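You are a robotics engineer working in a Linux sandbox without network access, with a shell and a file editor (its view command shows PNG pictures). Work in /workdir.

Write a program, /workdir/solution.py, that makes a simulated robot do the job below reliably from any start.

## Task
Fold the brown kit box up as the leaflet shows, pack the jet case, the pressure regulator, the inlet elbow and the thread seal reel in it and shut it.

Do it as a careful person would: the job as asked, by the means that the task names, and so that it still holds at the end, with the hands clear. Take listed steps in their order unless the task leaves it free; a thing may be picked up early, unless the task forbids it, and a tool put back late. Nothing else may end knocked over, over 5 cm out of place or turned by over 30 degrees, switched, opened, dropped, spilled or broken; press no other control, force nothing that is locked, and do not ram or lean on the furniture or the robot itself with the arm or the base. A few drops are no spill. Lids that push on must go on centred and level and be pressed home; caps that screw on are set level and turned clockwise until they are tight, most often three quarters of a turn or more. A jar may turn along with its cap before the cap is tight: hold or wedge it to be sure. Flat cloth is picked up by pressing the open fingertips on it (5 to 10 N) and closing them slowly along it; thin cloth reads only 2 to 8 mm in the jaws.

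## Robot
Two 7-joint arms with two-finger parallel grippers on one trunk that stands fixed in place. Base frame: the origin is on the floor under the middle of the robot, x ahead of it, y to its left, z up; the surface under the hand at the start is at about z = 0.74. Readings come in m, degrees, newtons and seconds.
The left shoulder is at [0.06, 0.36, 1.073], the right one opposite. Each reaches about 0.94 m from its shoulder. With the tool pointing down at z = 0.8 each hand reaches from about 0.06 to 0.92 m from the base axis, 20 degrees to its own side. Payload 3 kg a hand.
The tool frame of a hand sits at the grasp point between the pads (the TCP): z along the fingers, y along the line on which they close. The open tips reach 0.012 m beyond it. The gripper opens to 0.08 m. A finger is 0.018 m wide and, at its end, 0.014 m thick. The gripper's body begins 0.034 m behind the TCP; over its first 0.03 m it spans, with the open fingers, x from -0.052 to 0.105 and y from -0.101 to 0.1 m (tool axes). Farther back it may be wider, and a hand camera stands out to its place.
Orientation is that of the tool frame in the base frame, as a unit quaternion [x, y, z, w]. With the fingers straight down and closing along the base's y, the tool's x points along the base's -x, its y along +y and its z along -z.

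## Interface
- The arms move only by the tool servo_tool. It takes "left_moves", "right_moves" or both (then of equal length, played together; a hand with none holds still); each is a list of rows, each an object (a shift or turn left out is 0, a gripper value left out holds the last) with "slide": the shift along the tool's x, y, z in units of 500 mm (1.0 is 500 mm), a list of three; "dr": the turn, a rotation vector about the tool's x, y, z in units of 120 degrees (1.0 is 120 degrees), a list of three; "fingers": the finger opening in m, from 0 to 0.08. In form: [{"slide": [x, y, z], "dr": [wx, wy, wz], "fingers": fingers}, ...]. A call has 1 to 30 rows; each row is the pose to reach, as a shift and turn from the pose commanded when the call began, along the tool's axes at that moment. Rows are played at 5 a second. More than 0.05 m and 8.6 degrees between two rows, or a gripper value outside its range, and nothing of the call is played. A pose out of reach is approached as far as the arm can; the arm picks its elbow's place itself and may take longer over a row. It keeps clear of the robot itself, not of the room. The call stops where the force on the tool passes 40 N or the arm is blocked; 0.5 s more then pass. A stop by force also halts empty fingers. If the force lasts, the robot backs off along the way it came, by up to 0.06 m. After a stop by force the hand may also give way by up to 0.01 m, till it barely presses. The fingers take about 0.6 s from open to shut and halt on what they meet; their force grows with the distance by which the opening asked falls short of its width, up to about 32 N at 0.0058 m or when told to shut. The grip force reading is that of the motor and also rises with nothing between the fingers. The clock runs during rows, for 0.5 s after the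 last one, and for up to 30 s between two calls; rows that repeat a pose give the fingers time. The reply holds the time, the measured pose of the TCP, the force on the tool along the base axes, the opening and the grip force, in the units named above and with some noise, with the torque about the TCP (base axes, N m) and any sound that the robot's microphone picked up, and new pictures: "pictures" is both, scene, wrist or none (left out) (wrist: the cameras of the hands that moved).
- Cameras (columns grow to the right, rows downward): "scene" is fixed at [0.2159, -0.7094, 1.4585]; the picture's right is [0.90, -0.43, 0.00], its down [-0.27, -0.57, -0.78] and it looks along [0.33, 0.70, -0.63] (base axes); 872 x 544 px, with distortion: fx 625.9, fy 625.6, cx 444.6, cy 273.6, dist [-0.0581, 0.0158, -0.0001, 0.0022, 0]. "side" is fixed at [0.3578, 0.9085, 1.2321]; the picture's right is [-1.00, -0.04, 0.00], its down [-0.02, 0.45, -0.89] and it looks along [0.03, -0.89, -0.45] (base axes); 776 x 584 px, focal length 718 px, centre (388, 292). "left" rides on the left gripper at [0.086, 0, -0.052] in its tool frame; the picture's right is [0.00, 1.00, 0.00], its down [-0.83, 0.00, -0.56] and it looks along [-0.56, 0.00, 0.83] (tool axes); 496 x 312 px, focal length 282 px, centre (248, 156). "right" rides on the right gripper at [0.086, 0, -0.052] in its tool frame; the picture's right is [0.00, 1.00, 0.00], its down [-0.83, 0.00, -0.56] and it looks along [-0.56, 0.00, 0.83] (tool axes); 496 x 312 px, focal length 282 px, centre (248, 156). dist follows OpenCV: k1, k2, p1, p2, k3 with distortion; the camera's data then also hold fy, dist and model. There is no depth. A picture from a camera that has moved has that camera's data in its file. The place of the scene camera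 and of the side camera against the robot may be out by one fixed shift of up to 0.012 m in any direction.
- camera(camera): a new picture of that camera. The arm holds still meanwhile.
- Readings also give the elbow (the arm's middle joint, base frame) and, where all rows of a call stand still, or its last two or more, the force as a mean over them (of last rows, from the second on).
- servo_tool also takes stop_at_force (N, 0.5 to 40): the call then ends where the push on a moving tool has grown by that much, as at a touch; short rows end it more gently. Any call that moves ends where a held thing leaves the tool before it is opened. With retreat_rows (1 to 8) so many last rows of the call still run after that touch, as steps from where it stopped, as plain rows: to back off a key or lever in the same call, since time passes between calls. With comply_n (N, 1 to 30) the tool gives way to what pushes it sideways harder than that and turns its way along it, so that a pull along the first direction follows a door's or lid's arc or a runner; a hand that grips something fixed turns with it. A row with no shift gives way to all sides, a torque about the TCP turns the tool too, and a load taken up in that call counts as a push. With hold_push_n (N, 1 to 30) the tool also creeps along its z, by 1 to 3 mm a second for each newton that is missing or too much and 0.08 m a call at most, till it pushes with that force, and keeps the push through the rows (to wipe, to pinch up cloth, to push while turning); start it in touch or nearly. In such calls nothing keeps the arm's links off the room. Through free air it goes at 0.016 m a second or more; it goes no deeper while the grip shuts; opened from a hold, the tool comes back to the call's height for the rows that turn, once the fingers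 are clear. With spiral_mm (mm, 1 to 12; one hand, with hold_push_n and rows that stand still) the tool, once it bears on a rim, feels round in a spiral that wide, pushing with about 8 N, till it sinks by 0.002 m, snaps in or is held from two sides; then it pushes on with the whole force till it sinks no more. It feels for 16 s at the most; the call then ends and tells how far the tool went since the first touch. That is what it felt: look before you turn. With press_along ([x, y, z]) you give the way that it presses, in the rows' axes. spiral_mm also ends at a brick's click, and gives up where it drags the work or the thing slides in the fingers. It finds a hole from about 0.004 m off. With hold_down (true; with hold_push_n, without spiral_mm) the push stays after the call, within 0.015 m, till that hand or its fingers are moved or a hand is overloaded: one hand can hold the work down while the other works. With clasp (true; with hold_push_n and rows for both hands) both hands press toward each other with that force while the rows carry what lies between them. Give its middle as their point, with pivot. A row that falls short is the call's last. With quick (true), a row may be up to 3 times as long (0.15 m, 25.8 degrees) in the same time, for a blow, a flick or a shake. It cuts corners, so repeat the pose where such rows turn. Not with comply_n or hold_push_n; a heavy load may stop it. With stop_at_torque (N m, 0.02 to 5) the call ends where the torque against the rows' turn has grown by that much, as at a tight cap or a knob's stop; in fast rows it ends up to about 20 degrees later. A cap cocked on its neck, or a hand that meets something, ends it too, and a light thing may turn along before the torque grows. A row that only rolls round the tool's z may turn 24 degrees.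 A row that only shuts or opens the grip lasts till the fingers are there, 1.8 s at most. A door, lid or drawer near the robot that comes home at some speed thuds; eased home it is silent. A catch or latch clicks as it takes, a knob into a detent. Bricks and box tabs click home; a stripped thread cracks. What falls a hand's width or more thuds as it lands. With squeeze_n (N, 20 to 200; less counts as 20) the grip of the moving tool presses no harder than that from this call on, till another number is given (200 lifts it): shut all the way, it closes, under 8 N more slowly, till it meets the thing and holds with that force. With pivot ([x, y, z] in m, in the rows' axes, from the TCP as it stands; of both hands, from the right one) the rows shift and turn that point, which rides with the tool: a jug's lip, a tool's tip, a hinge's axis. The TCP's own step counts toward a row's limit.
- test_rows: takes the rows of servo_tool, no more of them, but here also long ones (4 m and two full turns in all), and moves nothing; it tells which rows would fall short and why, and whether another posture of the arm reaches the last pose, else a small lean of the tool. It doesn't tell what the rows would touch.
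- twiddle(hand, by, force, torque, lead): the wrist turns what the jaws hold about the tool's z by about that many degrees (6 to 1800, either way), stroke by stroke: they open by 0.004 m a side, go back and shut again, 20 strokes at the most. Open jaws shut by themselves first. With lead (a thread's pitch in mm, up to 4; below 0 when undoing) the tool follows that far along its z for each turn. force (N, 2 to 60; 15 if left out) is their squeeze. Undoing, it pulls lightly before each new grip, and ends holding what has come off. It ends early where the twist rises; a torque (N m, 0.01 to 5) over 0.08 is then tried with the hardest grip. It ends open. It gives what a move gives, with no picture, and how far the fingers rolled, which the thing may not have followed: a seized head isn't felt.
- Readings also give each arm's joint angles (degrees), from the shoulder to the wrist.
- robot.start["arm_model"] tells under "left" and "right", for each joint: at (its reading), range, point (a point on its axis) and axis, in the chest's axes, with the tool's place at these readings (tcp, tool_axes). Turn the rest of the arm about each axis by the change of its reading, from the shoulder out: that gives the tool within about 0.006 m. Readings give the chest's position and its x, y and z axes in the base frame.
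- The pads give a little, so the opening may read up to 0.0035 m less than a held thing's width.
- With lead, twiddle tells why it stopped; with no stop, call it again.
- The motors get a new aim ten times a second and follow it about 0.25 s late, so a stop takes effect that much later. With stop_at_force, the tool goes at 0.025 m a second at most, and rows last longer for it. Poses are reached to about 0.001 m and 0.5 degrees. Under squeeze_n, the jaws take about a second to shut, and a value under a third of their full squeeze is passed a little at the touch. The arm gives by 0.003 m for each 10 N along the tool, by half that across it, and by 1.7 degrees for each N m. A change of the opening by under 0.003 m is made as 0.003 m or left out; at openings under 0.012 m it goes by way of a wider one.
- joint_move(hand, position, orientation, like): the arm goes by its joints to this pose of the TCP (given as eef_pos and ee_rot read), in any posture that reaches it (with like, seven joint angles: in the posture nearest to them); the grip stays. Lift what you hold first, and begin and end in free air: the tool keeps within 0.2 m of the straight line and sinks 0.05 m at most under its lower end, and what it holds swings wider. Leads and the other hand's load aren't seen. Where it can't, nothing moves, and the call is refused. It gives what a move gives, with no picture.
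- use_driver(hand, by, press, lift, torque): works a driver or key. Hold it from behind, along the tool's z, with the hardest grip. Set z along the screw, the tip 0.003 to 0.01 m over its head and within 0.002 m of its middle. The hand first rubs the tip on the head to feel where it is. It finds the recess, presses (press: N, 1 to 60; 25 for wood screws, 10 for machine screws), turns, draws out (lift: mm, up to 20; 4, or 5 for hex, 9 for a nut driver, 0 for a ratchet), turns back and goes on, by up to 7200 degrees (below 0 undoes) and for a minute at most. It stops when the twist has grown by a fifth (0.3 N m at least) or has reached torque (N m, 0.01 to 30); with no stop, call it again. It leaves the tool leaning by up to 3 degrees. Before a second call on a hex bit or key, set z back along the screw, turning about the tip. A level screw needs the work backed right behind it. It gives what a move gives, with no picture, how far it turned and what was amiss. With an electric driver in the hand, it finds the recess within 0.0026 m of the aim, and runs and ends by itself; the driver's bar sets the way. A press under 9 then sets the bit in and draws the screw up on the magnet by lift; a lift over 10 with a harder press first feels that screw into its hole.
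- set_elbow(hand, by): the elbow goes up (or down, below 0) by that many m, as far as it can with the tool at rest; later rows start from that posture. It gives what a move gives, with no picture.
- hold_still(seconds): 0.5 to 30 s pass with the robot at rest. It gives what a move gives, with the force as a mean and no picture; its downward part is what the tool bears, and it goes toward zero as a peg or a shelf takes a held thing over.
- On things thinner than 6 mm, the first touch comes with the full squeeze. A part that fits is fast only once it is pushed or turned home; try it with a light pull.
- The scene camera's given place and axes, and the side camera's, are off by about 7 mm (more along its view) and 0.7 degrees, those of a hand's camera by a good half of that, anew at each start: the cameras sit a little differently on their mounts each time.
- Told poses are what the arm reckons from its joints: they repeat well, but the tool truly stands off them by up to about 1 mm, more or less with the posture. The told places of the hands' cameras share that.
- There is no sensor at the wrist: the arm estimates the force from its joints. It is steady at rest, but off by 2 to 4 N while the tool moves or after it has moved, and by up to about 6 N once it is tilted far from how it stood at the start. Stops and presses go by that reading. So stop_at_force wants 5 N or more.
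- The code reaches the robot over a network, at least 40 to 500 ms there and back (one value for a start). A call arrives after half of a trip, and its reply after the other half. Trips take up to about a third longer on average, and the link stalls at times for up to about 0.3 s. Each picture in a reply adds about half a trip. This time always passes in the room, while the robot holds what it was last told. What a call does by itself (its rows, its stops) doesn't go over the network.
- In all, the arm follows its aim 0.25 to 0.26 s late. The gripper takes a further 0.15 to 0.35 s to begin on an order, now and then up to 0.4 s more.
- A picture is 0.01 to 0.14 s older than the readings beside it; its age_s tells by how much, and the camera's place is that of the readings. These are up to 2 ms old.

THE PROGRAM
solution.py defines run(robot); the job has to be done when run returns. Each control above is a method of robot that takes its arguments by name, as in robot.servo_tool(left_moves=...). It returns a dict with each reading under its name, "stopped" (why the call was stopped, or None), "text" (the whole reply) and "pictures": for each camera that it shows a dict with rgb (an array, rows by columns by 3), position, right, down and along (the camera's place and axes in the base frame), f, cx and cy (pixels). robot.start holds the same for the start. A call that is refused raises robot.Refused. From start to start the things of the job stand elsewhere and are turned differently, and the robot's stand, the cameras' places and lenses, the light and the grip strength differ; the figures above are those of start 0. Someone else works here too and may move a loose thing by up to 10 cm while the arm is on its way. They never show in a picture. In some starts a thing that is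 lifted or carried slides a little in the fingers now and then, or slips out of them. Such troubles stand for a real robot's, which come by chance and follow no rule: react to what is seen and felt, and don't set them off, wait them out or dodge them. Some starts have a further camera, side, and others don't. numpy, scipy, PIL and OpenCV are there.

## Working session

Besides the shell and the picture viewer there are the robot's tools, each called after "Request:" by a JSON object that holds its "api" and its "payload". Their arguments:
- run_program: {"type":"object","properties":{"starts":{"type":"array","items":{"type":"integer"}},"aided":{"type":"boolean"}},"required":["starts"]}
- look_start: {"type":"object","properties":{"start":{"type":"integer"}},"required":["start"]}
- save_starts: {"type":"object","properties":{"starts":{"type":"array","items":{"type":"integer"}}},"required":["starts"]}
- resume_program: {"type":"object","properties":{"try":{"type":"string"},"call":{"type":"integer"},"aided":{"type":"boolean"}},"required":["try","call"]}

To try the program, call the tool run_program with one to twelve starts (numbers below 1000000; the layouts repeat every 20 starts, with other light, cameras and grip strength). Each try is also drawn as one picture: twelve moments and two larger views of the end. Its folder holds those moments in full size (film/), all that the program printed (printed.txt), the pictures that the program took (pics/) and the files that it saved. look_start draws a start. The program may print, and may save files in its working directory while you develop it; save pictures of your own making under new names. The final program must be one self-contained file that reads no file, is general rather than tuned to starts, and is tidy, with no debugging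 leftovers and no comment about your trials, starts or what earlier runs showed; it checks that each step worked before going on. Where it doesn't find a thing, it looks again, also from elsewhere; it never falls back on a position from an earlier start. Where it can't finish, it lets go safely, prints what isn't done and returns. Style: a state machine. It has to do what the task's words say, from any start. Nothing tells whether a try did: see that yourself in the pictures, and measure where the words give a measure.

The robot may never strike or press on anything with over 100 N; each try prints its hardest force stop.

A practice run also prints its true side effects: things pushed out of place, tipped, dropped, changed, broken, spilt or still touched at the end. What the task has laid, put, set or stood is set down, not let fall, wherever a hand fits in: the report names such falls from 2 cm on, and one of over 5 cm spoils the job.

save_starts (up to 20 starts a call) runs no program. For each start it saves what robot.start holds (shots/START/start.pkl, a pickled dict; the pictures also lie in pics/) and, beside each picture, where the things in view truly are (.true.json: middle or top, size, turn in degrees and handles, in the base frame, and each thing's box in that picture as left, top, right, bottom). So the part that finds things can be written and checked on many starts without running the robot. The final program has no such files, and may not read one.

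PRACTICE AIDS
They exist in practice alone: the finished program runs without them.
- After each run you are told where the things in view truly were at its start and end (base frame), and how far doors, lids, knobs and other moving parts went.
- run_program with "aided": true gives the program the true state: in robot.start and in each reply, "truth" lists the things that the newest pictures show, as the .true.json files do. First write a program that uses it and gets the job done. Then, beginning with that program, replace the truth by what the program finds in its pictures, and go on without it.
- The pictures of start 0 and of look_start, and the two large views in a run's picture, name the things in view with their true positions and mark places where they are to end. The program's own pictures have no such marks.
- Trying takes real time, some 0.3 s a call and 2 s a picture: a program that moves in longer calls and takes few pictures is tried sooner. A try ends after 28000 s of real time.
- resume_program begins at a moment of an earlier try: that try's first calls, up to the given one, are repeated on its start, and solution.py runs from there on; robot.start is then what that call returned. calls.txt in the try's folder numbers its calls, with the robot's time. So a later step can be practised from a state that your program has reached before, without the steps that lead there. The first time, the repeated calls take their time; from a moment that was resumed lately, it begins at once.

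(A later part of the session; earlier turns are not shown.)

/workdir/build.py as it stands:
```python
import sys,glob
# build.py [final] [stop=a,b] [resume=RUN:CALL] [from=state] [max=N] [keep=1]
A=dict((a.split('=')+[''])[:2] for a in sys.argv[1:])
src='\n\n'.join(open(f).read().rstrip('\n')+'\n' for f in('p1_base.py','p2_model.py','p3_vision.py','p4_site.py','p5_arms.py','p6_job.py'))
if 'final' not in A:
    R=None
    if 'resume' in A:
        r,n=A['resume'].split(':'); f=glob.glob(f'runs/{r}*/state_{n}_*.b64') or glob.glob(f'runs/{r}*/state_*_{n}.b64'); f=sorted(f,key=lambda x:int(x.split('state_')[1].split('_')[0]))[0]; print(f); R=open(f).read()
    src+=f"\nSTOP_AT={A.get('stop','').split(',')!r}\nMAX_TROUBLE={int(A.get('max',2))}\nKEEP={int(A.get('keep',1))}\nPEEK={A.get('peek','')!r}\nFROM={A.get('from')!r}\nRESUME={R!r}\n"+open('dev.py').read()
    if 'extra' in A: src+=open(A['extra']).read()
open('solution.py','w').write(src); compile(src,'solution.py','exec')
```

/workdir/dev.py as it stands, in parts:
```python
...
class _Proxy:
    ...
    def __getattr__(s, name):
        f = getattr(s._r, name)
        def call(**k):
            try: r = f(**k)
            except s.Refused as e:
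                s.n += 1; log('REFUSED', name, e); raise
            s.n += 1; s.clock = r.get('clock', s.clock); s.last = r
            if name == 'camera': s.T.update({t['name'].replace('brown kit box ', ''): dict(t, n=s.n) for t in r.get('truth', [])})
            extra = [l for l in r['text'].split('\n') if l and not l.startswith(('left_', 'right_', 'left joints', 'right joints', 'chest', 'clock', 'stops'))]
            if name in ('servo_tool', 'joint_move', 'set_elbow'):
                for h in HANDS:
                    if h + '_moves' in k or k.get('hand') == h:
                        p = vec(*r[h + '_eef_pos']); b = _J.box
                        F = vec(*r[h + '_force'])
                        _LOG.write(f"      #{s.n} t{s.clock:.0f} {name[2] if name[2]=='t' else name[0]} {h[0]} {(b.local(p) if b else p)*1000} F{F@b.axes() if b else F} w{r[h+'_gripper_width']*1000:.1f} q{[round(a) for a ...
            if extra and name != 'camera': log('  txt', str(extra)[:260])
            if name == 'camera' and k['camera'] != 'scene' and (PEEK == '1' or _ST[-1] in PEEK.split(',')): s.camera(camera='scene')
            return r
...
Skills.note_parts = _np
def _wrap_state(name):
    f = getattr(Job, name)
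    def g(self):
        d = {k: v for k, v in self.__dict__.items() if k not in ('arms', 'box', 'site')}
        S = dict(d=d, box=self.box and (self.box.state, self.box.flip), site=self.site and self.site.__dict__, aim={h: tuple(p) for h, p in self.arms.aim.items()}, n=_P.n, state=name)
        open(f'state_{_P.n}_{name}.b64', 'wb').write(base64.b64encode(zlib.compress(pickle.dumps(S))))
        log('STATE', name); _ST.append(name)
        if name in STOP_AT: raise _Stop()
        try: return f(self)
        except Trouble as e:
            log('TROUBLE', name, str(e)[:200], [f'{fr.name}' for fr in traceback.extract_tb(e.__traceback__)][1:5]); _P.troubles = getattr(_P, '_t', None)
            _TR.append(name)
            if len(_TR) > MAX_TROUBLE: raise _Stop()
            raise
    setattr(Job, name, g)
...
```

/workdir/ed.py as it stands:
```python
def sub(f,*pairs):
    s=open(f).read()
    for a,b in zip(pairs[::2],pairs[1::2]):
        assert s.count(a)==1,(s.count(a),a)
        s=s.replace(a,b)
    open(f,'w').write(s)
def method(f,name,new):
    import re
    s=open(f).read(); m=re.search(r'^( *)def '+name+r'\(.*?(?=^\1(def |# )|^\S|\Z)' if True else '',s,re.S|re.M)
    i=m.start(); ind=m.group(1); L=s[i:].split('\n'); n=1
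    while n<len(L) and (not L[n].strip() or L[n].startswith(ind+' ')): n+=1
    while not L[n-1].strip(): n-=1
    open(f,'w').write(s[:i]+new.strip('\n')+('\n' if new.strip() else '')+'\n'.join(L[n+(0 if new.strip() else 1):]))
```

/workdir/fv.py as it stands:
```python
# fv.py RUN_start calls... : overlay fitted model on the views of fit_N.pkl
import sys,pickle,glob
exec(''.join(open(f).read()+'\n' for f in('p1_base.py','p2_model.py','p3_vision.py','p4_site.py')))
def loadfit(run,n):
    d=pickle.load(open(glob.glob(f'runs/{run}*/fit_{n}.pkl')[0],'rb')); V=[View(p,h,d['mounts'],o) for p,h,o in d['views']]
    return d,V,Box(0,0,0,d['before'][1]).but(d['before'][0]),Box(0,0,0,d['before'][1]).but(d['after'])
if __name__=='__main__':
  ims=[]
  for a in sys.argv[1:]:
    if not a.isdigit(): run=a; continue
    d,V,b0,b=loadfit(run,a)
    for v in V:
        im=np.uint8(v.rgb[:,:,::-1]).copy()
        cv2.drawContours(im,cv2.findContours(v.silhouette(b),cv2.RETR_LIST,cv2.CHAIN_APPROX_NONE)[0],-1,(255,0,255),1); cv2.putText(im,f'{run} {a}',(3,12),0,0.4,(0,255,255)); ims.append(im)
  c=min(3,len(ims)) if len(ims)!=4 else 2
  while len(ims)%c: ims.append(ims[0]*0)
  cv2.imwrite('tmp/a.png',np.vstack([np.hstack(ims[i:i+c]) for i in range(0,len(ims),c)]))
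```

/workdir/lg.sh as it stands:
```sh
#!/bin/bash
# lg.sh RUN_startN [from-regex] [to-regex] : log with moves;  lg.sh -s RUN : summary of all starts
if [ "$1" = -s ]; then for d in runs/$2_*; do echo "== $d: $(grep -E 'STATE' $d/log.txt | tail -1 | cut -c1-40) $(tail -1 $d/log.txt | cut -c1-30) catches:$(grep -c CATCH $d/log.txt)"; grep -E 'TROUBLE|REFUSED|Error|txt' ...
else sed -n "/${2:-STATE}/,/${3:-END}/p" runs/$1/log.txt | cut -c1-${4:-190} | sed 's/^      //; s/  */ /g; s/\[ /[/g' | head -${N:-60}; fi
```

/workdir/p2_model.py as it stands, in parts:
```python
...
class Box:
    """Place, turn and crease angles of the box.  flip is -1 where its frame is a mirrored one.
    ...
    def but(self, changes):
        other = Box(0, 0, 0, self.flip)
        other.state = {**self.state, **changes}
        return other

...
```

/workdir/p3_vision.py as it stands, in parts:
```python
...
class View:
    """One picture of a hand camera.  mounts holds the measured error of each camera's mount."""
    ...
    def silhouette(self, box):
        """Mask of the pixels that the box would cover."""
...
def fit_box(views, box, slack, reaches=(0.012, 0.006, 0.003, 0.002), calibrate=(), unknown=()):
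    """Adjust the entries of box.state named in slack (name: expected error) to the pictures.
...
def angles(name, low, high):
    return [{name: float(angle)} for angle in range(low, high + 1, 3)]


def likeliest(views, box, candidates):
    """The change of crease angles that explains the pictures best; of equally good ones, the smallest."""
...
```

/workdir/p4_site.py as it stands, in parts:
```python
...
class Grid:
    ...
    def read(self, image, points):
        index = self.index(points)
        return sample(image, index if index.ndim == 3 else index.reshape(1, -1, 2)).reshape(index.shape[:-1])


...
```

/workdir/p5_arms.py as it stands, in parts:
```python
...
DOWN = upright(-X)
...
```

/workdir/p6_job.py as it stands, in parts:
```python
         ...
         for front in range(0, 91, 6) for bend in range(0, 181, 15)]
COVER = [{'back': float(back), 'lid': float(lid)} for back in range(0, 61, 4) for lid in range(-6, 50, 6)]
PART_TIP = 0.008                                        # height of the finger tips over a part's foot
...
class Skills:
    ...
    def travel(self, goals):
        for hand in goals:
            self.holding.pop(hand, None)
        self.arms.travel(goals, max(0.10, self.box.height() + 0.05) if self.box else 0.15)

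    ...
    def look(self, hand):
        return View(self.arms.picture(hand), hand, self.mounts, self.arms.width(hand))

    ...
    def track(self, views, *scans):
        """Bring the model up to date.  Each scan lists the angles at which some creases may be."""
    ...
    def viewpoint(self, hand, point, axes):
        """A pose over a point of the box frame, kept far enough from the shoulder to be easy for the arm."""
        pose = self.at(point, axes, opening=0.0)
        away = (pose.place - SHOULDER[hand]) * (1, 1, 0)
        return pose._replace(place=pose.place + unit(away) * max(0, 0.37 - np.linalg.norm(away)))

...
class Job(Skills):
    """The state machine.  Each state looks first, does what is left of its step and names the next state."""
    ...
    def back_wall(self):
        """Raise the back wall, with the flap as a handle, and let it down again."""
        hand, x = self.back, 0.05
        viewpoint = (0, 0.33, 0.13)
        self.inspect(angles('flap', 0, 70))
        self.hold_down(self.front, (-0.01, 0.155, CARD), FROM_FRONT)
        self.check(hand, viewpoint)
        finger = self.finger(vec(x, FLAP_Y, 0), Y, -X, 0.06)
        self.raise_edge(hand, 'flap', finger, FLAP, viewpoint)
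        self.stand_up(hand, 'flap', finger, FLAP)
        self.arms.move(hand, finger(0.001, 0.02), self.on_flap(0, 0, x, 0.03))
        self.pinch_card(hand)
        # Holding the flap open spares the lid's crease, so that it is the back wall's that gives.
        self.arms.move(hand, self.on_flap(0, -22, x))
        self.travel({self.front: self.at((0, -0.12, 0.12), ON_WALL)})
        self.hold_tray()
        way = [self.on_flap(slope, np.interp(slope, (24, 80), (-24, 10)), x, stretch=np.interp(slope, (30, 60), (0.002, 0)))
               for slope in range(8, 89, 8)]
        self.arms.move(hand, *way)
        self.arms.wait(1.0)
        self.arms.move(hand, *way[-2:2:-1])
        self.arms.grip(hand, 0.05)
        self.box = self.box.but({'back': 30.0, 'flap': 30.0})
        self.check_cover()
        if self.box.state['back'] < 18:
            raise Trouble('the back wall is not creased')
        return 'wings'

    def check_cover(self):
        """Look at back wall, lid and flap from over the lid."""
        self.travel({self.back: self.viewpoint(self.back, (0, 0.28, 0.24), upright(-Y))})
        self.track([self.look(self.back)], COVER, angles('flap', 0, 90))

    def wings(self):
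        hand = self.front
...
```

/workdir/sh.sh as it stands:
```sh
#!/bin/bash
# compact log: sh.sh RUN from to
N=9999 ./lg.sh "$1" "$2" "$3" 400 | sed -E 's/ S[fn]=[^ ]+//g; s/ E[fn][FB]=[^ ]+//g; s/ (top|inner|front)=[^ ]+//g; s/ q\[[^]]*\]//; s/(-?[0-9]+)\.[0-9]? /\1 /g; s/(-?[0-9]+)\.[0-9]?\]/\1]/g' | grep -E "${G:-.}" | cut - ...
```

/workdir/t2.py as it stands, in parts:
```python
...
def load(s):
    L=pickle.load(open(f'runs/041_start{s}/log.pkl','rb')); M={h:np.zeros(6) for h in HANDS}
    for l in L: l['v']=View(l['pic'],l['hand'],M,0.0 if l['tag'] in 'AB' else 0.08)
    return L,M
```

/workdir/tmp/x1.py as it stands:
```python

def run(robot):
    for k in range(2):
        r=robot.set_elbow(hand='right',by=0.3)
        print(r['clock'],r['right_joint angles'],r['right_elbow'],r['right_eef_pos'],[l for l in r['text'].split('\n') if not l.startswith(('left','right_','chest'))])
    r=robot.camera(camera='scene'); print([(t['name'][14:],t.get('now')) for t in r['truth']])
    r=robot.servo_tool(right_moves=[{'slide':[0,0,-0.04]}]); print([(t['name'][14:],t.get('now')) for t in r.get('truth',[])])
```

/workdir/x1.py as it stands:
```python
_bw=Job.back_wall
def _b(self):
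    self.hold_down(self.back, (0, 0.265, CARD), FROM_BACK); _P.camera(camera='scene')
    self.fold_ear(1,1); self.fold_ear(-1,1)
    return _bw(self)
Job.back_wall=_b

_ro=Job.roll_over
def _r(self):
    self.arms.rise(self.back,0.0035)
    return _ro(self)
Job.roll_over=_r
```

Request:
{"api": "resume_program", "payload": {"try": "047_start3", "call": 215, "aided": true}}

```text
start 3: the program ran to its end; ended at 531 s after 88 calls; force stops 0; side effects: kit box roll is still touched; picture: runs/058_start3/film.png
truly, at the start (base frame, m): brown kit box middle [0.452, -0.16, 0.741], turned -12.0 degrees; jet case middle [0.412, -0.441, 0.75], turned -152.0 degrees; brown kit box inside top [0.452, -0.159, 0.742], turned -12.0 degrees; pressure regulator middle [0.648, -0.521, 0.751], turned -42.0 degrees; inlet elbow middle [0.393, 0.168, 0.75], turned 80.0 degrees; thread seal reel middle [0.458, 0.314, 0.749], turned 142.0 degrees; brown kit box lid middle [0.494, 0.038, 0.741], turned to 0.0 degrees (shut 90.0, open 0.0); brown kit box right lid wing middle [0.604, 0.018, 0.741], turned to 0.0 degrees (shut 90.0, open 0.0); brown kit box lid flap middle [0.513, 0.131, 0.741], turned to 0.0 degrees (shut 90.0, open 0.0); brown kit box back wall middle [0.473, -0.059, 0.741], turned to -0.0 degrees (shut 90.0, open 0.0); brown kit box left lid wing middle [0.385, 0.064, 0.741], turned to 0.0 degrees (shut 90.0, open 0.0); brown kit box right back ear middle [0.592, -0.085, 0.741], turned to 0.0 degrees (shut 90.0, open 0.0); leaflet middle [0.754, -0.083, 0.873], turned -87.0 degrees; brown kit box inner wall middle [0.419, -0.316, 0.741], turned to -0.0 degrees (shut 90.0, open 0.0); brown kit box left back ear middle [0.354, -0.034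, 0.741], turned to 0.0 degrees (shut 90.0, open 0.0); brown kit box wall top middle [0.424, -0.289, 0.741], turned to -0.0 degrees (shut 90.0, open 0.0)
truly, at the end (base frame, m): brown kit box middle [0.435, -0.048, 0.741], turned 0.0 degrees; jet case middle [0.412, -0.441, 0.75], turned -152.0 degrees; pressure regulator middle [0.648, -0.521, 0.751], turned -42.0 degrees; inlet elbow middle [0.569, 0.39, 0.75], turned 90.0 degrees; thread seal reel middle [0.459, 0.39, 0.749], turned 172.0 degrees; brown kit box wall top middle [0.436, -0.124, 0.792], turned to 87.8 degrees (shut 90.0, open 0.0); brown kit box inner wall middle [0.436, -0.12, 0.767], turned to 91.4 degrees (shut 90.0, open 0.0); brown kit box front wall middle [0.436, -0.126, 0.767], turned to 89.6 degrees (shut 90.0, open 0.0); brown kit box left front ear middle [0.369, -0.124, 0.766], turned to 89.6 degrees (shut 90.0, open 0.0); brown kit box right side middle [0.531, -0.048, 0.767], turned to 90.2 degrees (shut 90.0, open 0.0); brown kit box left side middle [0.339, -0.049, 0.767], turned to 89.7 degrees (shut 90.0, open 0.0); brown kit box lid flap middle [0.434, 0.211, 0.858], turned to 37.0 degrees (shut 90.0, open 0.0); brown kit box right back ear middle [0.503, 0.026, 0.766], turned to 91.9 degrees (shut 90.0, open 0.0); brown kit box left back ear middle [0.366, 0.026, 0.766], turned to 91.0 degrees (shut 90.0, open 0.0); brown kit box back wall middle [0.435, 0.052, 0.754], turned to 29.7 degrees (shut 90.0, open 0.0); brown kit box lid middle [0.434, 0.138, 0.802], turned to -0.4 degrees (shut 90.0, open 0.0)
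truly, parts that move: brown kit box lid turns from 90 (shut) to 0 (open) degrees: 0 at the start, -0.4 to 10.2 on the way, -0.4 at the end; brown kit box right lid wing turns from 90 (shut) to 0 (open) degrees: 0 at the start, 0 to 0.3 on the way, 0.3 at the end; brown kit box lid flap turns from 90 (shut) to 0 (open) degrees: 0 at the start, 0 to 90.7 on the way, 37 at the end; brown kit box back wall turns from 90 (shut) to 0 (open) degrees: -0 at the start, -2 to 80.1 on the way, 29.7 at the end; brown kit box left lid wing turns from 90 (shut) to 0 (open) degrees: 0 at the start, 0 to 0.3 on the way, 0.3 at the end; brown kit box right back ear turns from 90 (shut) to 0 (open) degrees: 0 at the start, 0 to 157.1 on the way, 91.9 at the end; brown kit box inner wall turns from 90 (shut) to 0 (open) degrees: -0 at the start, -0 to 107.1 on the way, 91.4 at the end; brown kit box left back ear turns from 90 (shut) to 0 (open) degrees: 0 at the start, 0 to 155.6 on the way, 91 at the end
stopped by harness ['back_wall']
```

```bash
cd /workdir; N=14 ./sh.sh 058_start3 "STATE roll" "STATE back" 220; echo; N=70 ./sh.sh 058_start3 "STATE back" "END" 200 | tail -22
```

```text
#216 t356 STATE roll_over
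#217 t361 s r [0 -194 50] F[-1 0 0 ] w59 LFE=81 RFE=80
#218 t366 s r [0 -68 28] F[-0 3 4 ] w22 IW=59 FW=90 WT=100 LFE=90 RFE=90 LS=90 RS=90
#219 t368 s r [0 -72 29] F[-2 4 4] w15 IW=84 WT=83
#221 t370 s r [0 -75 30 ] F[-0 0 5] w8 IW=107 WT=73
#223 t372 s r [0 -75 29] F[0 1 4] w9 IW=100 WT=81
#225 t374 s r [0 -75 29] F[-2 -1 18] w9.6
#227 t377 s r [0 -74 31 ] F[-0 0 0] w29 WT=78
#228 t381 s r [0 -76 96] F[0 0 0] w80.0
#229 t384 s r [0 -75 68] F[-0 0 14] w79 WT=84 IW=95
#229 t384 txt ['heard: click, click']
#230 t385 s r [0 -75 68 ] F[-2 -0 23 ] w79 WT=87 IW=92
#231 t388 s r [-0 -200 182] F[-0 1 -0] w0.0
#232 t388 fit n164 sh0.000 (0.437,-0.048,1.0) err(0.2,-1.1,0.0) tilt0

#282 t489 s l [0 329 142 ] F[0 0 1] w0.0
#284 t489 fit n135 sh0.000 (0.436,-0.048,0.3) err(-0.5,-0.3,0.3) tilt0 flap=30/32
#285 t493 s l [51 297 17] F[1 -0 1] w60.5
#286 t496 s l [50 247 45] F[1 3 1] w61 LF=91
#287 t498 s l [50 275 30] F[-0 1 0] w30 LF=69
#288 t499 s l [51 276 31] F[2 0 2] w2 LF=90
#289 t500 s l [51 287 29] F[1 0 2] w2 LF=68
#290 t504 s r [-4 -54 120] F[-0 0 -0] w79.5
#291 t507 s r [0 -127 130] F[-1 -0 -1] w79.5
#292 t508 s r [0 -76 96] F[-0 1 0] w79.5
#293 t511 s r [0 -76 68 ] F[-4 0 14] w79.5
#294 t512 s r [0 -76 67] F[-5 0 20] w79.5
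#295 t513 s r [0 -76 67] F[-6 0 26] w79.5
#296 t518 s l [50 80 229] F[2 1 1] w2 LF=10 L=10 BW=80
#298 t523 s l [50 257 135] F[0 -0 2 ] w2 LF=39 L=0
#299 t525 s l [50 257 135] F[-0 0 2] w49 LF=37
#300 t529 s l [0 279 252 ] F[1 1 2] w0 BW=30
#301 t531 t l [0 280 252] F[0 2 2] w0.0
#301 t531 txt ['left hand out of reach, approached as far as the arm can: row 1']
#303 t531 fit n68 sh0.000 (0.435,-0.047,0.3) err(0.0,0.9,0.3) tilt0 back=17/30 lid=18 flap=31/37
#303 t531 TROUBLE back_wall the back wall is not creased ['back_wall']
#303 t531 END
```

```bash
cd /workdir && python3 fv.py 058_start3 303 && grep -n "#30[01]" runs/058_start3/log.txt | cut -c1-220
```

```text
76:      #300 t529 s l [  0.4 279.9 252. ] F[1.  1.8 2.1] w0.0 q[-49 -47 66 149 48 64 73] BW=30
77:      #301 t531 t l [  0.7 280.2 252.5] F[0.8 2.1 2.3] w0.0 q[4 -21 16 153 8 48 103]
78:#301 t531   txt ['left hand out of reach, approached as far as the arm can: row 1']
```

View /workdir/tmp/a.png

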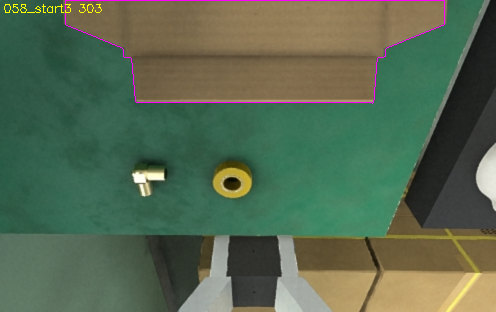

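```bash
cd /workdir && python3 - <<'E'
from ed import *
method('p6_job.py','check_cover','''
    def check_cover(self):
        """Look at back wall, lid and flap from the near side."""
        self.travel({self.back: self.viewpoint(self.back, (-0.07, 0.19, 0.23), DOWN)})
        self.track([self.look(self.back)], COVER, angles('flap', 0, 90))
''')
sub('dev.py',"""        def call(**k):
""","""        def call(**k):
            pickle.dump(dict(_snap(_J), state=_ST[-1], site=None), _SN); _SN.flush()
""","""        d = {k: v for k, v in self.__dict__.items() if k not in ('arms', 'box', 'site')}
        S = dict(d=d, box=self.box and (self.box.state, self.box.flip), site=self.site and self.site.__dict__, aim={h: tuple(p) for h, p in self.arms.aim.items()}, n=_P.n, state=name)
""","""        S = dict(_snap(self), state=name)
""","def _wrap_state(name):","""_SN = open('snap.pkl', 'wb')
def _snap(self):
    d = {k: v for k, v in self.__dict__.items() if k not in ('arms', 'box', 'site')}
    return dict(d=d, box=self.box and (self.box.state, self.box.flip), site=self.site and self.site.__dict__, aim={h: tuple(p) for h, p in self.arms.aim.items()}, n=_P.n)
def _wrap_state(name):""")
sub('build.py',"""; f=sorted(f,key=lambda x:int(x.split('state_')[1].split('_')[0]))[0]; print(f); R=open(f).read()
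""","""
        if f: f=sorted(f,key=lambda x:int(x.split('state_')[1].split('_')[0]))[0]; print(f); R=open(f).read()
        else:
            import pickle,zlib,base64
            site=pickle.loads(zlib.decompress(base64.b64decode(open(sorted(glob.glob(f'runs/{r}/state_*.b64'))[-1]).read())))['site']
            fh=open(f'runs/{r}/snap.pkl','rb')
            while (S:=pickle.load(fh))['n']<int(n): pass
            S['site']=site; print(S['n'],S['state']); R=base64.b64encode(zlib.compress(pickle.dumps(S))).decode()
""")
E
python3 build.py resume=047_start3:215 peek=back_wall,wings,flap,pack,shut,verify max=0 extra=x1.py
```

```text
runs/047_start3/state_215_roll_over.b64
```

Request:
{"api": "resume_program", "payload": {"try": "047_start3", "call": 215, "aided": true}}

```text
start 3: the program ran to its end; ended at 507 s after 75 calls; force stops 0; side effects: kit box roll is still touched; picture: runs/059_start3/film.png
truly, at the start (base frame, m): brown kit box middle [0.452, -0.16, 0.741], turned -12.0 degrees; jet case middle [0.412, -0.441, 0.75], turned -152.0 degrees; brown kit box inside top [0.452, -0.159, 0.742], turned -12.0 degrees; pressure regulator middle [0.648, -0.521, 0.751], turned -42.0 degrees; inlet elbow middle [0.393, 0.168, 0.75], turned 80.0 degrees; thread seal reel middle [0.458, 0.314, 0.749], turned 142.0 degrees; brown kit box lid middle [0.494, 0.038, 0.741], turned to 0.0 degrees (shut 90.0, open 0.0); brown kit box right lid wing middle [0.604, 0.018, 0.741], turned to 0.0 degrees (shut 90.0, open 0.0); brown kit box lid flap middle [0.513, 0.131, 0.741], turned to 0.0 degrees (shut 90.0, open 0.0); brown kit box back wall middle [0.473, -0.059, 0.741], turned to -0.0 degrees (shut 90.0, open 0.0); brown kit box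 left lid wing middle [0.385, 0.064, 0.741], turned to 0.0 degrees (shut 90.0, open 0.0); brown kit box right back ear middle [0.592, -0.085, 0.741], turned to 0.0 degrees (shut 90.0, open 0.0); leaflet middle [0.754, -0.083, 0.873], turned -87.0 degrees; brown kit box inner wall middle [0.419, -0.316, 0.741], turned to -0.0 degrees (shut 90.0, open 0.0); brown kit box left back ear middle [0.354, -0.034, 0.741], turned to 0.0 degrees (shut 90.0, open 0.0); brown kit box wall top middle [0.424, -0.289, 0.741], turned to -0.0 degrees (shut 90.0, open 0.0)
truly, at the end (base frame, m): brown kit box middle [0.437, -0.047, 0.741], turned 1.0 degrees; jet case middle [0.412, -0.441, 0.75], turned -152.0 degrees; brown kit box inside top [0.437, -0.046, 0.742], turned 1.0 degrees; pressure regulator middle [0.648, -0.521, 0.751], turned -42.0 degrees; inlet elbow middle [0.569, 0.39, 0.75], turned 90.0 degrees; thread seal reel middle [0.459, 0.39, 0.749], turned 172.0 degrees; brown kit box wall top middle [0.438, -0.123, 0.792], turned to 84.5 degrees (shut 90.0, open 0.0); brown kit box inner wall middle [0.438, -0.12, 0.767], turned to 94.6 degrees (shut 90.0, open 0.0); brown kit box front wall middle [0.438, -0.126, 0.767], turned to 89.5 degrees (shut 90.0, open 0.0); brown kit box left front ear middle [0.371, -0.124, 0.766], turned to 89.6 degrees (shut 90.0, open 0.0); brown kit box left side middle [0.341, -0.049, 0.767], turned to 90.1 degrees (shut 90.0, open 0.0); brown kit box right side middle [0.533, -0.046, 0.767], turned to 90.2 degrees (shut 90.0, open 0.0); brown kit box lid flap middle [0.434, 0.212, 0.858], turned to 37.2 degrees (shut 90.0, open 0.0); brown kit box right back ear middle [0.505, 0.028, 0.766], turned to 91.6 degrees (shut 90.0, open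 0.0); brown kit box left back ear middle [0.368, 0.026, 0.766], turned to 91.4 degrees (shut 90.0, open 0.0); brown kit box left lid wing middle [0.323, 0.14, 0.804], turned to 0.3 degrees (shut 90.0, open 0.0)
truly, parts that move: brown kit box lid turns from 90 (shut) to 0 (open) degrees: 0 at the start, -0.3 to 10.2 on the way, -0.3 at the end; brown kit box right lid wing turns from 90 (shut) to 0 (open) degrees: 0 at the start, 0 to 0.6 on the way, 0.5 at the end; brown kit box lid flap turns from 90 (shut) to 0 (open) degrees: 0 at the start, 0 to 90.8 on the way, 37.2 at the end; brown kit box back wall turns from 90 (shut) to 0 (open) degrees: -0 at the start, -2 to 80.6 on the way, 29.7 at the end; brown kit box left lid wing turns from 90 (shut) to 0 (open) degrees: 0 at the start, 0 to 0.3 on the way, 0.3 at the end; brown kit box right back ear turns from 90 (shut) to 0 (open) degrees: 0 at the start, 0 to 156.5 on the way, 91.6 at the end; brown kit box inner wall turns from 90 (shut) to 0 (open) degrees: -0 at the start, -0 to 109.2 on the way, 94.6 at the end; brown kit box left back ear turns from 90 (shut) to 0 (open) degrees: 0 at the start, 0 to 156.2 on the way, 91.4 at the end
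stopped by harness ['back_wall']
```

```bash
cd /workdir; N=200 ./sh.sh 059_start3 "STATE back" "END" 200 | tail -n +44 | head -90
```

```text
(no output)
```

```bash
cd /workdir && tail -8 runs/059_start3/log.txt | cut -c1-260; N=14 ./sh.sh 059_start3 "STATE roll" "STATE back" 160; n=$(grep -oE '^#[0-9]+ t[0-9]+ +fit' runs/059_start3/log.txt | tail -1 | grep -oE '[0-9]+' | head -1); python3 fv.py 059_start3 $n
```

```text
      #285 t502 s l [ 50.6 257.4 135.5] F[ 1.8 -1.   2.1] w2.2 q[-41 8 57 149 30 24 -11] IW=95 LF=39 L=0
      #286 t503 s l [ 50.1 257.6 135.5] F[1.3 0.4 1.7] w50.6 q[-40 8 57 149 30 24 -10]
      #287 t505 s l [-69.8 190.  241.9] F[0.9 1.  0.6] w0.0 q[-25 -44 61 154 44 60 2] BW=30
      #288 t507 t l [-69.4 189.9 242.5] F[0.9 0.1 2. ] w0.0 q[20 -24 16 156 9 47 29]
#288 t507   txt ['left hand out of reach, approached as far as the arm can: row 1']
#290 t507   fit n180 sh0.000 (0.436,-0.047,0.9) err(-1.2,-0.1,-0.1) tilt0 front=89/90 top=88/84 inner=91/95 back=18 lid=16 flap=32/37 Sf=90/90 EfF=85 EfB=87/92 Sn=91/90 EnF=86/90 EnB=87/91
#290 t507 TROUBLE back_wall the back wall is not creased ['back_wall']
#290 t507 END
#216 t356 STATE roll_over
#217 t361 s r [0 -194 50] F[-1 0 0 ] w59 LFE=81 RFE=80
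#218 t366 s r [0 -68 28 ] F[-0 3 2] w24 IW=59 FW=90 WT=100 LFE=90 RFE=90 LS=90 RS=90
#219 t368 s r [0 -73 29] F[-2 -1 6] w11 IW=101 WT=72
#221 t370 s r [0 -75 29] F[-2 0 8] w8 IW=104 WT=76
#223 t372 s r [0 -75 29] F[-1 2 4] w9 IW=98 WT=83
#223 t372 txt ['heard: click, click']
#225 t374 s r [0 -75 28] F[-0 1 0] w30.1
#226 t379 s r [0 -76 96] F[-2 -2 0] w80.0
#227 t382 s r [-0 -76 68] F[-5 -0 16] w80.0
#228 t383 s r [-0 -76 68] F[-7 -0 25] w80.0
#229 t385 s r [0 -200 182] F[-0 1 -0] w0.0
#230 t385 fit n168 sh0.000 (0.437,-0.048,0.9) err(0.2,-1.1,-0.1) tilt0
#231 t388 s l [1 265 45] F[1 1 3] w79.7
```

View /workdir/tmp/a.png

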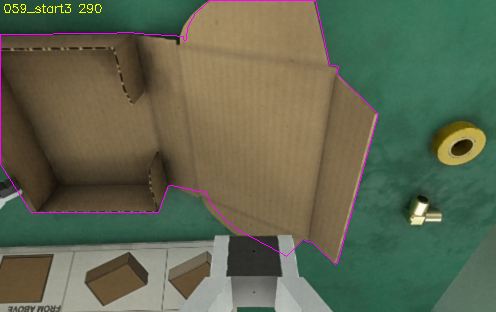

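```bash
cd /workdir && cat fv.py && cat > t9.py <<'E'
import pickle,sys,time
exec('\n'.join(open(f).read() for f in('p1_base.py','p2_model.py','p3_vision.py','p4_site.py','p5_arms.py','p6_job.py')))
D=pickle.load(open('runs/059_start3/fit_290.pkl','rb'))
views=[View(p,h,D['mounts'],o) for p,h,o in D['views']]
b=Box(0,0,0,D['before'][1]).but(D['before'][0]); print({k:round(b.state[k],1) for k in('back','lid','flap')})
def cost(s):
    return sum(np.count_nonzero(np.where(v.silhouette(s)>0,v.table,v.card)&v.clear) for v in views)
for st in ({'back':30,'lid':0,'flap':37},{'back':18,'lid':16,'flap':32},{'back':24,'lid':8,'flap':35},{'back':5,'lid':30,'flap':30}):
    s=b.but(st); r,n=fit_box(views,s,D['slack'],(0.008,0.004,0.002)); print(st,cost(s),n,{k:round(r.state[k],3) for k in('x','y','yaw','back','lid','flap')},cost(r))
E
python3 t9.py
```

```text
# fv.py RUN_start calls... : overlay fitted model on the views of fit_N.pkl
import sys,pickle,glob
exec(''.join(open(f).read()+'\n' for f in('p1_base.py','p2_model.py','p3_vision.py','p4_site.py')))
def loadfit(run,n):
    d=pickle.load(open(glob.glob(f'runs/{run}*/fit_{n}.pkl')[0],'rb')); V=[View(p,h,d['mounts'],o) for p,h,o in d['views']]
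    return d,V,Box(0,0,0,d['before'][1]).but(d['before'][0]),Box(0,0,0,d['before'][1]).but(d['after'])
if __name__=='__main__':
  ims=[]
  for a in sys.argv[1:]:
    if not a.isdigit(): run=a; continue
    d,V,b0,b=loadfit(run,a)
    for v in V:
        im=np.uint8(v.rgb[:,:,::-1]).copy()
        cv2.drawContours(im,cv2.findContours(v.silhouette(b),cv2.RETR_LIST,cv2.CHAIN_APPROX_NONE)[0],-1,(255,0,255),1); cv2.putText(im,f'{run} {a}',(3,12),0,0.4,(0,255,255)); ims.append(im)
  c=min(3,len(ims)) if len(ims)!=4 else 2
  while len(ims)%c: ims.append(ims[0]*0)
  cv2.imwrite('tmp/a.png',np.vstack([np.hstack(ims[i:i+c]) for i in range(0,len(ims),c)]))
{'back': 20.0, 'lid': 18.0, 'flap': 30.0}
{'back': 30, 'lid': 0, 'flap': 37} 6775 211 {'x': np.float64(0.436), 'y': np.float64(-0.048), 'yaw': np.float64(0.78), 'back': np.float64(31.11), 'lid': np.float64(-1.883), 'flap': np.float64(38.755)} 5417
{'back': 18, 'lid': 16, 'flap': 32} 6869 180 {'x': np.float64(0.436), 'y': np.float64(-0.047), 'yaw': np.float64(0.902), 'back': np.float64(17.728), 'lid': np.float64(16.544), 'flap': np.float64(31.87)} 5776
{'back': 24, 'lid': 8, 'flap': 35} 6903 200 {'x': np.float64(0.436), 'y': np.float64(-0.049), 'yaw': np.float64(0.726), 'back': np.float64(28.739), 'lid': np.float64(1.161), 'flap': np.float64(36.413)} 5338
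{'back': 5, 'lid': 30, 'flap': 30} 6943 174 {'x': np.float64(0.436), 'y': np.float64(-0.046), 'yaw': np.float64(0.597), 'back': np.float64(9.522), 'lid': np.float64(27.008), 'flap': np.float64(26.859)} 6119
```

```bash
cd /workdir && cat >> t9.py <<'E'
for fam in ('back','lid'):
    C=[{'back':0.,'lid':0.,fam:float(a),'flap':float(f)} for a in range(0,61,3) for f in range(0,91,10)]
    t=time.time(); s=likeliest(views,b,C); r,n=fit_box(views,s,D['slack'],(0.008,0.004,0.002))
    print(fam,{k:s.state[k] for k in('back','lid','flap')},cost(s),n,{k:round(r.state[k],3) for k in('back','lid','flap')},time.time()-t)
E
python3 t9.py | tail -2
```

```text
back {'back': 33.0, 'lid': 0.0, 'flap': 40.0} 5823 203 {'back': np.float64(31.753), 'lid': np.float64(-2.778), 'flap': np.float64(39.962)} 0.3297138214111328
lid {'back': 0.0, 'lid': 39.0, 'flap': 20.0} 6868 161 {'back': np.float64(2.996), 'lid': np.float64(34.712), 'flap': np.float64(20.508)} 0.3566474914550781
```

```bash
cd /workdir && python3 - <<'E'
from ed import *
sub('p6_job.py',"COVER = [{'back': float(back), 'lid': float(lid)} for back in range(0, 61, 4) for lid in range(-6, 50, 6)]",
"""COVER = [{'back': 0.0, 'lid': 0.0, crease: float(angle), 'flap': float(flap)}
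         for crease in ('back', 'lid') for angle in range(0, 61, 3) for flap in range(0, 91, 10)]""",
"self.track([self.look(self.back)], COVER, angles('flap', 0, 90))","self.track([self.look(self.back)], COVER)")
open('x2.py','w').write('''
_w=Job.wings; _once=[]
def _ww(self):
    if not _once: _once.append(1); self.check_cover()
    return _w(self)
Job.wings=_ww
''')
E
python3 build.py resume=059_start3:288 from=wings peek=back_wall,wings,flap,pack,shut,verify max=0 extra=x2.py
```

```text
288 back_wall
```

Request:
{"api": "resume_program", "payload": {"try": "059_start3", "call": 288, "aided": true}}

```text
start 3: the program ran to its end; ended at 625 s after 77 calls; force stops 0; side effects: kit box roll is still touched; picture: runs/060_start3/film.png
truly, at the start (base frame, m): brown kit box middle [0.452, -0.16, 0.741], turned -12.0 degrees; jet case middle [0.412, -0.441, 0.75], turned -152.0 degrees; brown kit box inside top [0.452, -0.159, 0.742], turned -12.0 degrees; pressure regulator middle [0.648, -0.521, 0.751], turned -42.0 degrees; inlet elbow middle [0.393, 0.168, 0.75], turned 80.0 degrees; thread seal reel middle [0.458, 0.314, 0.749], turned 142.0 degrees; brown kit box lid middle [0.494, 0.038, 0.741], turned to 0.0 degrees (shut 90.0, open 0.0); brown kit box right lid wing middle [0.604, 0.018, 0.741], turned to 0.0 degrees (shut 90.0, open 0.0); brown kit box lid flap middle [0.513, 0.131, 0.741], turned to 0.0 degrees (shut 90.0, open 0.0); brown kit box back wall middle [0.473, -0.059, 0.741], turned to -0.0 degrees (shut 90.0, open 0.0); brown kit box left lid wing middle [0.385, 0.064, 0.741], turned to 0.0 degrees (shut 90.0, open 0.0); brown kit box right back ear middle [0.592, -0.085, 0.741], turned to 0.0 degrees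 (shut 90.0, open 0.0); leaflet middle [0.754, -0.083, 0.873], turned -87.0 degrees; brown kit box inner wall middle [0.419, -0.316, 0.741], turned to -0.0 degrees (shut 90.0, open 0.0); brown kit box left back ear middle [0.354, -0.034, 0.741], turned to 0.0 degrees (shut 90.0, open 0.0); brown kit box wall top middle [0.424, -0.289, 0.741], turned to -0.0 degrees (shut 90.0, open 0.0)
truly, at the end (base frame, m): brown kit box middle [0.441, -0.046, 0.741], turned 1.0 degrees; jet case middle [0.412, -0.441, 0.75], turned -152.0 degrees; brown kit box inside top [0.441, -0.044, 0.742], turned 1.0 degrees; pressure regulator middle [0.648, -0.521, 0.751], turned -42.0 degrees; inlet elbow middle [0.569, 0.39, 0.75], turned 90.0 degrees; thread seal reel middle [0.459, 0.39, 0.749], turned 172.0 degrees; brown kit box wall top middle [0.442, -0.121, 0.792], turned to 92.5 degrees (shut 90.0, open 0.0); brown kit box front wall middle [0.442, -0.124, 0.767], turned to 89.8 degrees (shut 90.0, open 0.0); brown kit box inner wall middle [0.442, -0.118, 0.767], turned to 86.7 degrees (shut 90.0, open 0.0); brown kit box left front ear middle [0.375, -0.122, 0.766], turned to 89.6 degrees (shut 90.0, open 0.0); brown kit box left side middle [0.345, -0.048, 0.767], turned to 90.0 degrees (shut 90.0, open 0.0); brown kit box right side middle [0.537, -0.044, 0.767], turned to 90.1 degrees (shut 90.0, open 0.0); brown kit box left back ear middle [0.371, 0.028, 0.766], turned to 91.0 degrees (shut 90.0, open 0.0); brown kit box right back ear middle [0.508, 0.03, 0.766], turned to 91.3 degrees (shut 90.0, open 0.0); brown kit box back wall middle [0.439, 0.058, 0.742], turned to 2.4 degrees (shut 90.0, open 0.0); brown kit box left lid wing middle [0.348, 0.159, 0.762], turned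 to 97.2 degrees (shut 90.0, open 0.0)
truly, parts that move: brown kit box lid turns from 90 (shut) to 0 (open) degrees: 0 at the start, -4.2 to 10.2 on the way, -3.1 at the end; brown kit box right lid wing turns from 90 (shut) to 0 (open) degrees: 0 at the start, 0 to 172 on the way, 97.6 at the end; brown kit box lid flap turns from 90 (shut) to 0 (open) degrees: 0 at the start, -0.1 to 90.8 on the way, 13.7 at the end; brown kit box back wall turns from 90 (shut) to 0 (open) degrees: -0 at the start, -2 to 80.6 on the way, 2.4 at the end; brown kit box left lid wing turns from 90 (shut) to 0 (open) degrees: 0 at the start, 0 to 171.4 on the way, 97.2 at the end; brown kit box right back ear turns from 90 (shut) to 0 (open) degrees: 0 at the start, 0 to 156.5 on the way, 91.3 at the end; brown kit box inner wall turns from 90 (shut) to 0 (open) degrees: -0 at the start, -0 to 109.2 on the way, 86.7 at the end; brown kit box left back ear turns from 90 (shut) to 0 (open) degrees: 0 at the start, 0 to 156.2 on the way, 91 at the end
stopped by harness ['flap']
```

```bash
cd /workdir; N=110 ./sh.sh 060_start3 "fit" "END" 200
```

```text
#290 t508 fit n209 sh0.000 (0.436,-0.048,0.8) err(-0.8,-0.6,-0.2) tilt0 back=32 lid=-3 flap=40/37
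#290 t508 STATE wings
#291 t512 s l [0 245 161] F[1 1 2] w80.0
#292 t519 s l [1 309 17] F[0 -0 21] w79 LF=1 L=-3
#293 t522 s r [-0 -20 145] F[-2 0 -0] w79.5
#294 t524 s r [0 -80 252] F[-0 0 -0] w0 BW=3
#296 t524 fit n237 sh0.000 (0.437,-0.049,0.8) err(-1.0,-1.7,-0.2) tilt0 back=0/3 lid=0/-3
#297 t526 s r [40 89 172] F[-2 1 -0] w0.0
#299 t526 fit n106 sh0.000 (0.436,-0.048,0.5) err(-2.4,-1.5,-0.5) tilt0 back=0/3 lid=0/-3 Wf=3/0
#300 t529 s r [103 207 26] F[1 0 -0] w79.8
#301 t531 s r [99 208 14] F[-0 1 0] w79 B[0.438, -0.047, 0.744]1.0
#302 t533 s r [94 206 14] F[8 0 0] w80 B[0.435, -0.047, 0.743]0.0
#303 t534 s r [93 205 14] F[10 0 0] w80.0
#304 t535 s r [91 204 15] F[13 -2 -0] w80 B[0.429, -0.047, 0.743]0.0
#305 t535 s r [91 204 14] F[14 -3 -0] w80.2
#306 t540 s r [101 208 62] F[-1 2 -0] w79 RLW=28
#307 t542 s r [40 89 172] F[-0 0 1] w0.0
#309 t542 fit n99 sh0.000 (0.426,-0.048,-0.6) err(-2.7,-0.7,-0.6) tilt1 back=0/4 lid=0/-4 Wf=20/28
#310 t544 s r [104 207 26] F[-1 0 0] w79.8
#311 t546 s r [100 207 13] F[0 0 0] w79 B[0.43, -0.047, 0.746]0.0
#312 t548 s r [91 207 14] F[0 -0 2 ] w79 L=-1
#313 t550 s r [88 207 14 ] F[0 0 1] w79.8
#314 t551 s r [86 207 13] F[1 0 1] w80 RLW=30
#315 t552 s r [83 207 13] F[2 1 1] w80 RLW=33 BW=5
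#316 t556 s r [102 207 61] F[-1 0 0] w79 B[0.43, -0.048, 0.742]0 L=-4
#317 t559 s r [40 90 172] F[-0 -0 -0] w0.0
#319 t559 fit n103 sh0.000 (0.427,-0.048,-0.6) err(-2.7,-0.2,-0.6) tilt0 back=0/3 lid=0/-4 Wf=28/33
#320 t562 s r [103 208 16] F[0 -0 1] w79.5
#321 t564 s r [53 208 46 ] F[3 2 -0] w80 RLW=93
#322 t566 s r [26 208 30] F[2 1 3] w79 B[0.43, -0.048, 0.745]0 L=-1 RLW=152
#323 t567 s r [23 208 28] F[2 2 3] w79 RLW=158
#324 t568 s r [22 207 26] F[0 1 4] w79 RLW=162
#325 t569 s r [22 208 24] F[-1 1 5 ] w79 RLW=165
#326 t570 s r [22 208 23 ] F[-1 2 4] w79.5
#327 t571 s r [22 208 20] F[-3 1 4] w79 RLW=172
#329 t574 s r [78 208 76] F[-0 1 0] w79 RLW=98
#330 t576 s r [40 89 172] F[-0 1 -0] w0.0
#332 t576 fit n108 sh0.000 (0.428,-0.047,-0.4) err(-1.6,0.8,-0.4) tilt2 back=0/3 lid=0/-2 Wf=95/98
#333 t578 s r [-39 90 172] F[-0 0 0] w0.0
#335 t578 fit n123 sh0.000 (0.429,-0.049,-0.4) err(-1.1,-0.7,-0.4) tilt2 back=0/3 lid=0/-2 Wf=96/98 Wn=2/0
#336 t581 s r [-102 208 26] F[-0 0 1] w80.0
#337 t583 s r [-98 208 13] F[-2 0 3] w80.0
#338 t584 s r [-93 208 14 ] F[-7 -0 2] w80.0
#339 t585 s r [-91 208 13] F[-9 -1 3] w80 B[0.434, -0.047, 0.745]0.0
#340 t586 s r [-90 208 13] F[-15 -2 5 ] w80 B[0.437, -0.046, 0.746]0.0
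#341 t587 s r [-89 208 13] F[-16 -1 5 ] w80.2
#342 t592 s r [-100 207 62] F[-1 0 1] w80 B[0.442, -0.046, 0.745]1 LLW=25 L=-3
#343 t593 s r [-39 90 172] F[-0 3 -0] w0.0
#345 t593 fit n113 sh0.000 (0.439,-0.046,0.8) err(-1.8,0.2,-0.2) tilt3 back=0/5 lid=0/-3 Wf=96/98 Wn=24/25
#346 t596 s r [-102 208 16] F[-0 0 1] w80.0
#347 t599 s r [-52 208 46] F[-3 2 3] w80 LLW=90 L=-1
#348 t601 s r [-24 208 31] F[-0 1 4] w80 B[0.441, -0.046, 0.748]1 LLW=151
#349 t602 s r [-21 208 27] F[-1 -0 2] w80 LLW=158
#350 t603 s r [-21 208 26] F[0 0 4 ] w80.0
#351 t604 s r [-20 208 24] F[0 0 3] w79 LLW=164
#352 t605 s r [-20 208 22] F[0 0 3] w80 LLW=167
#353 t606 s r [-20 208 20] F[-0 0 2] w79 LLW=171
#355 t609 s r [-77 208 76] F[-0 0 -0] w80 LLW=97
#356 t611 s r [-39 90 172] F[-0 1 -0] w0.0
#358 t611 fit n116 sh0.000 (0.439,-0.045,0.6) err(-2.2,1.2,-0.4) tilt4 back=0/5 lid=0/-2 Wf=97/98 Wn=98/97
#358 t611 STATE flap
#359 t614 s r [0 -76 96] F[1 -0 -0] w80.0
#360 t616 s r [0 -76 68] F[-3 -0 13] w80 B[0.441, -0.046, 0.741]1 L=-3
#361 t617 s r [0 -75 67] F[-5 0 21] w80 WT=90 IW=90
#362 t622 s l [0 238 150] F[0 0 2] w80 WT=92 IW=87 LF=14
#363 t625 s l [-69 189 242] F[1 1 1] w0 BW=2
#365 t625 fit n261 sh0.000 (0.440,-0.045,1.0) err(-1.0,0.9,-0.0) tilt0 back=2/2 lid=-2 flap=2 Wf=98 Wn=98/97
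#365 t625 TROUBLE flap the lid does not rise ['flap']
#365 t625 END
```

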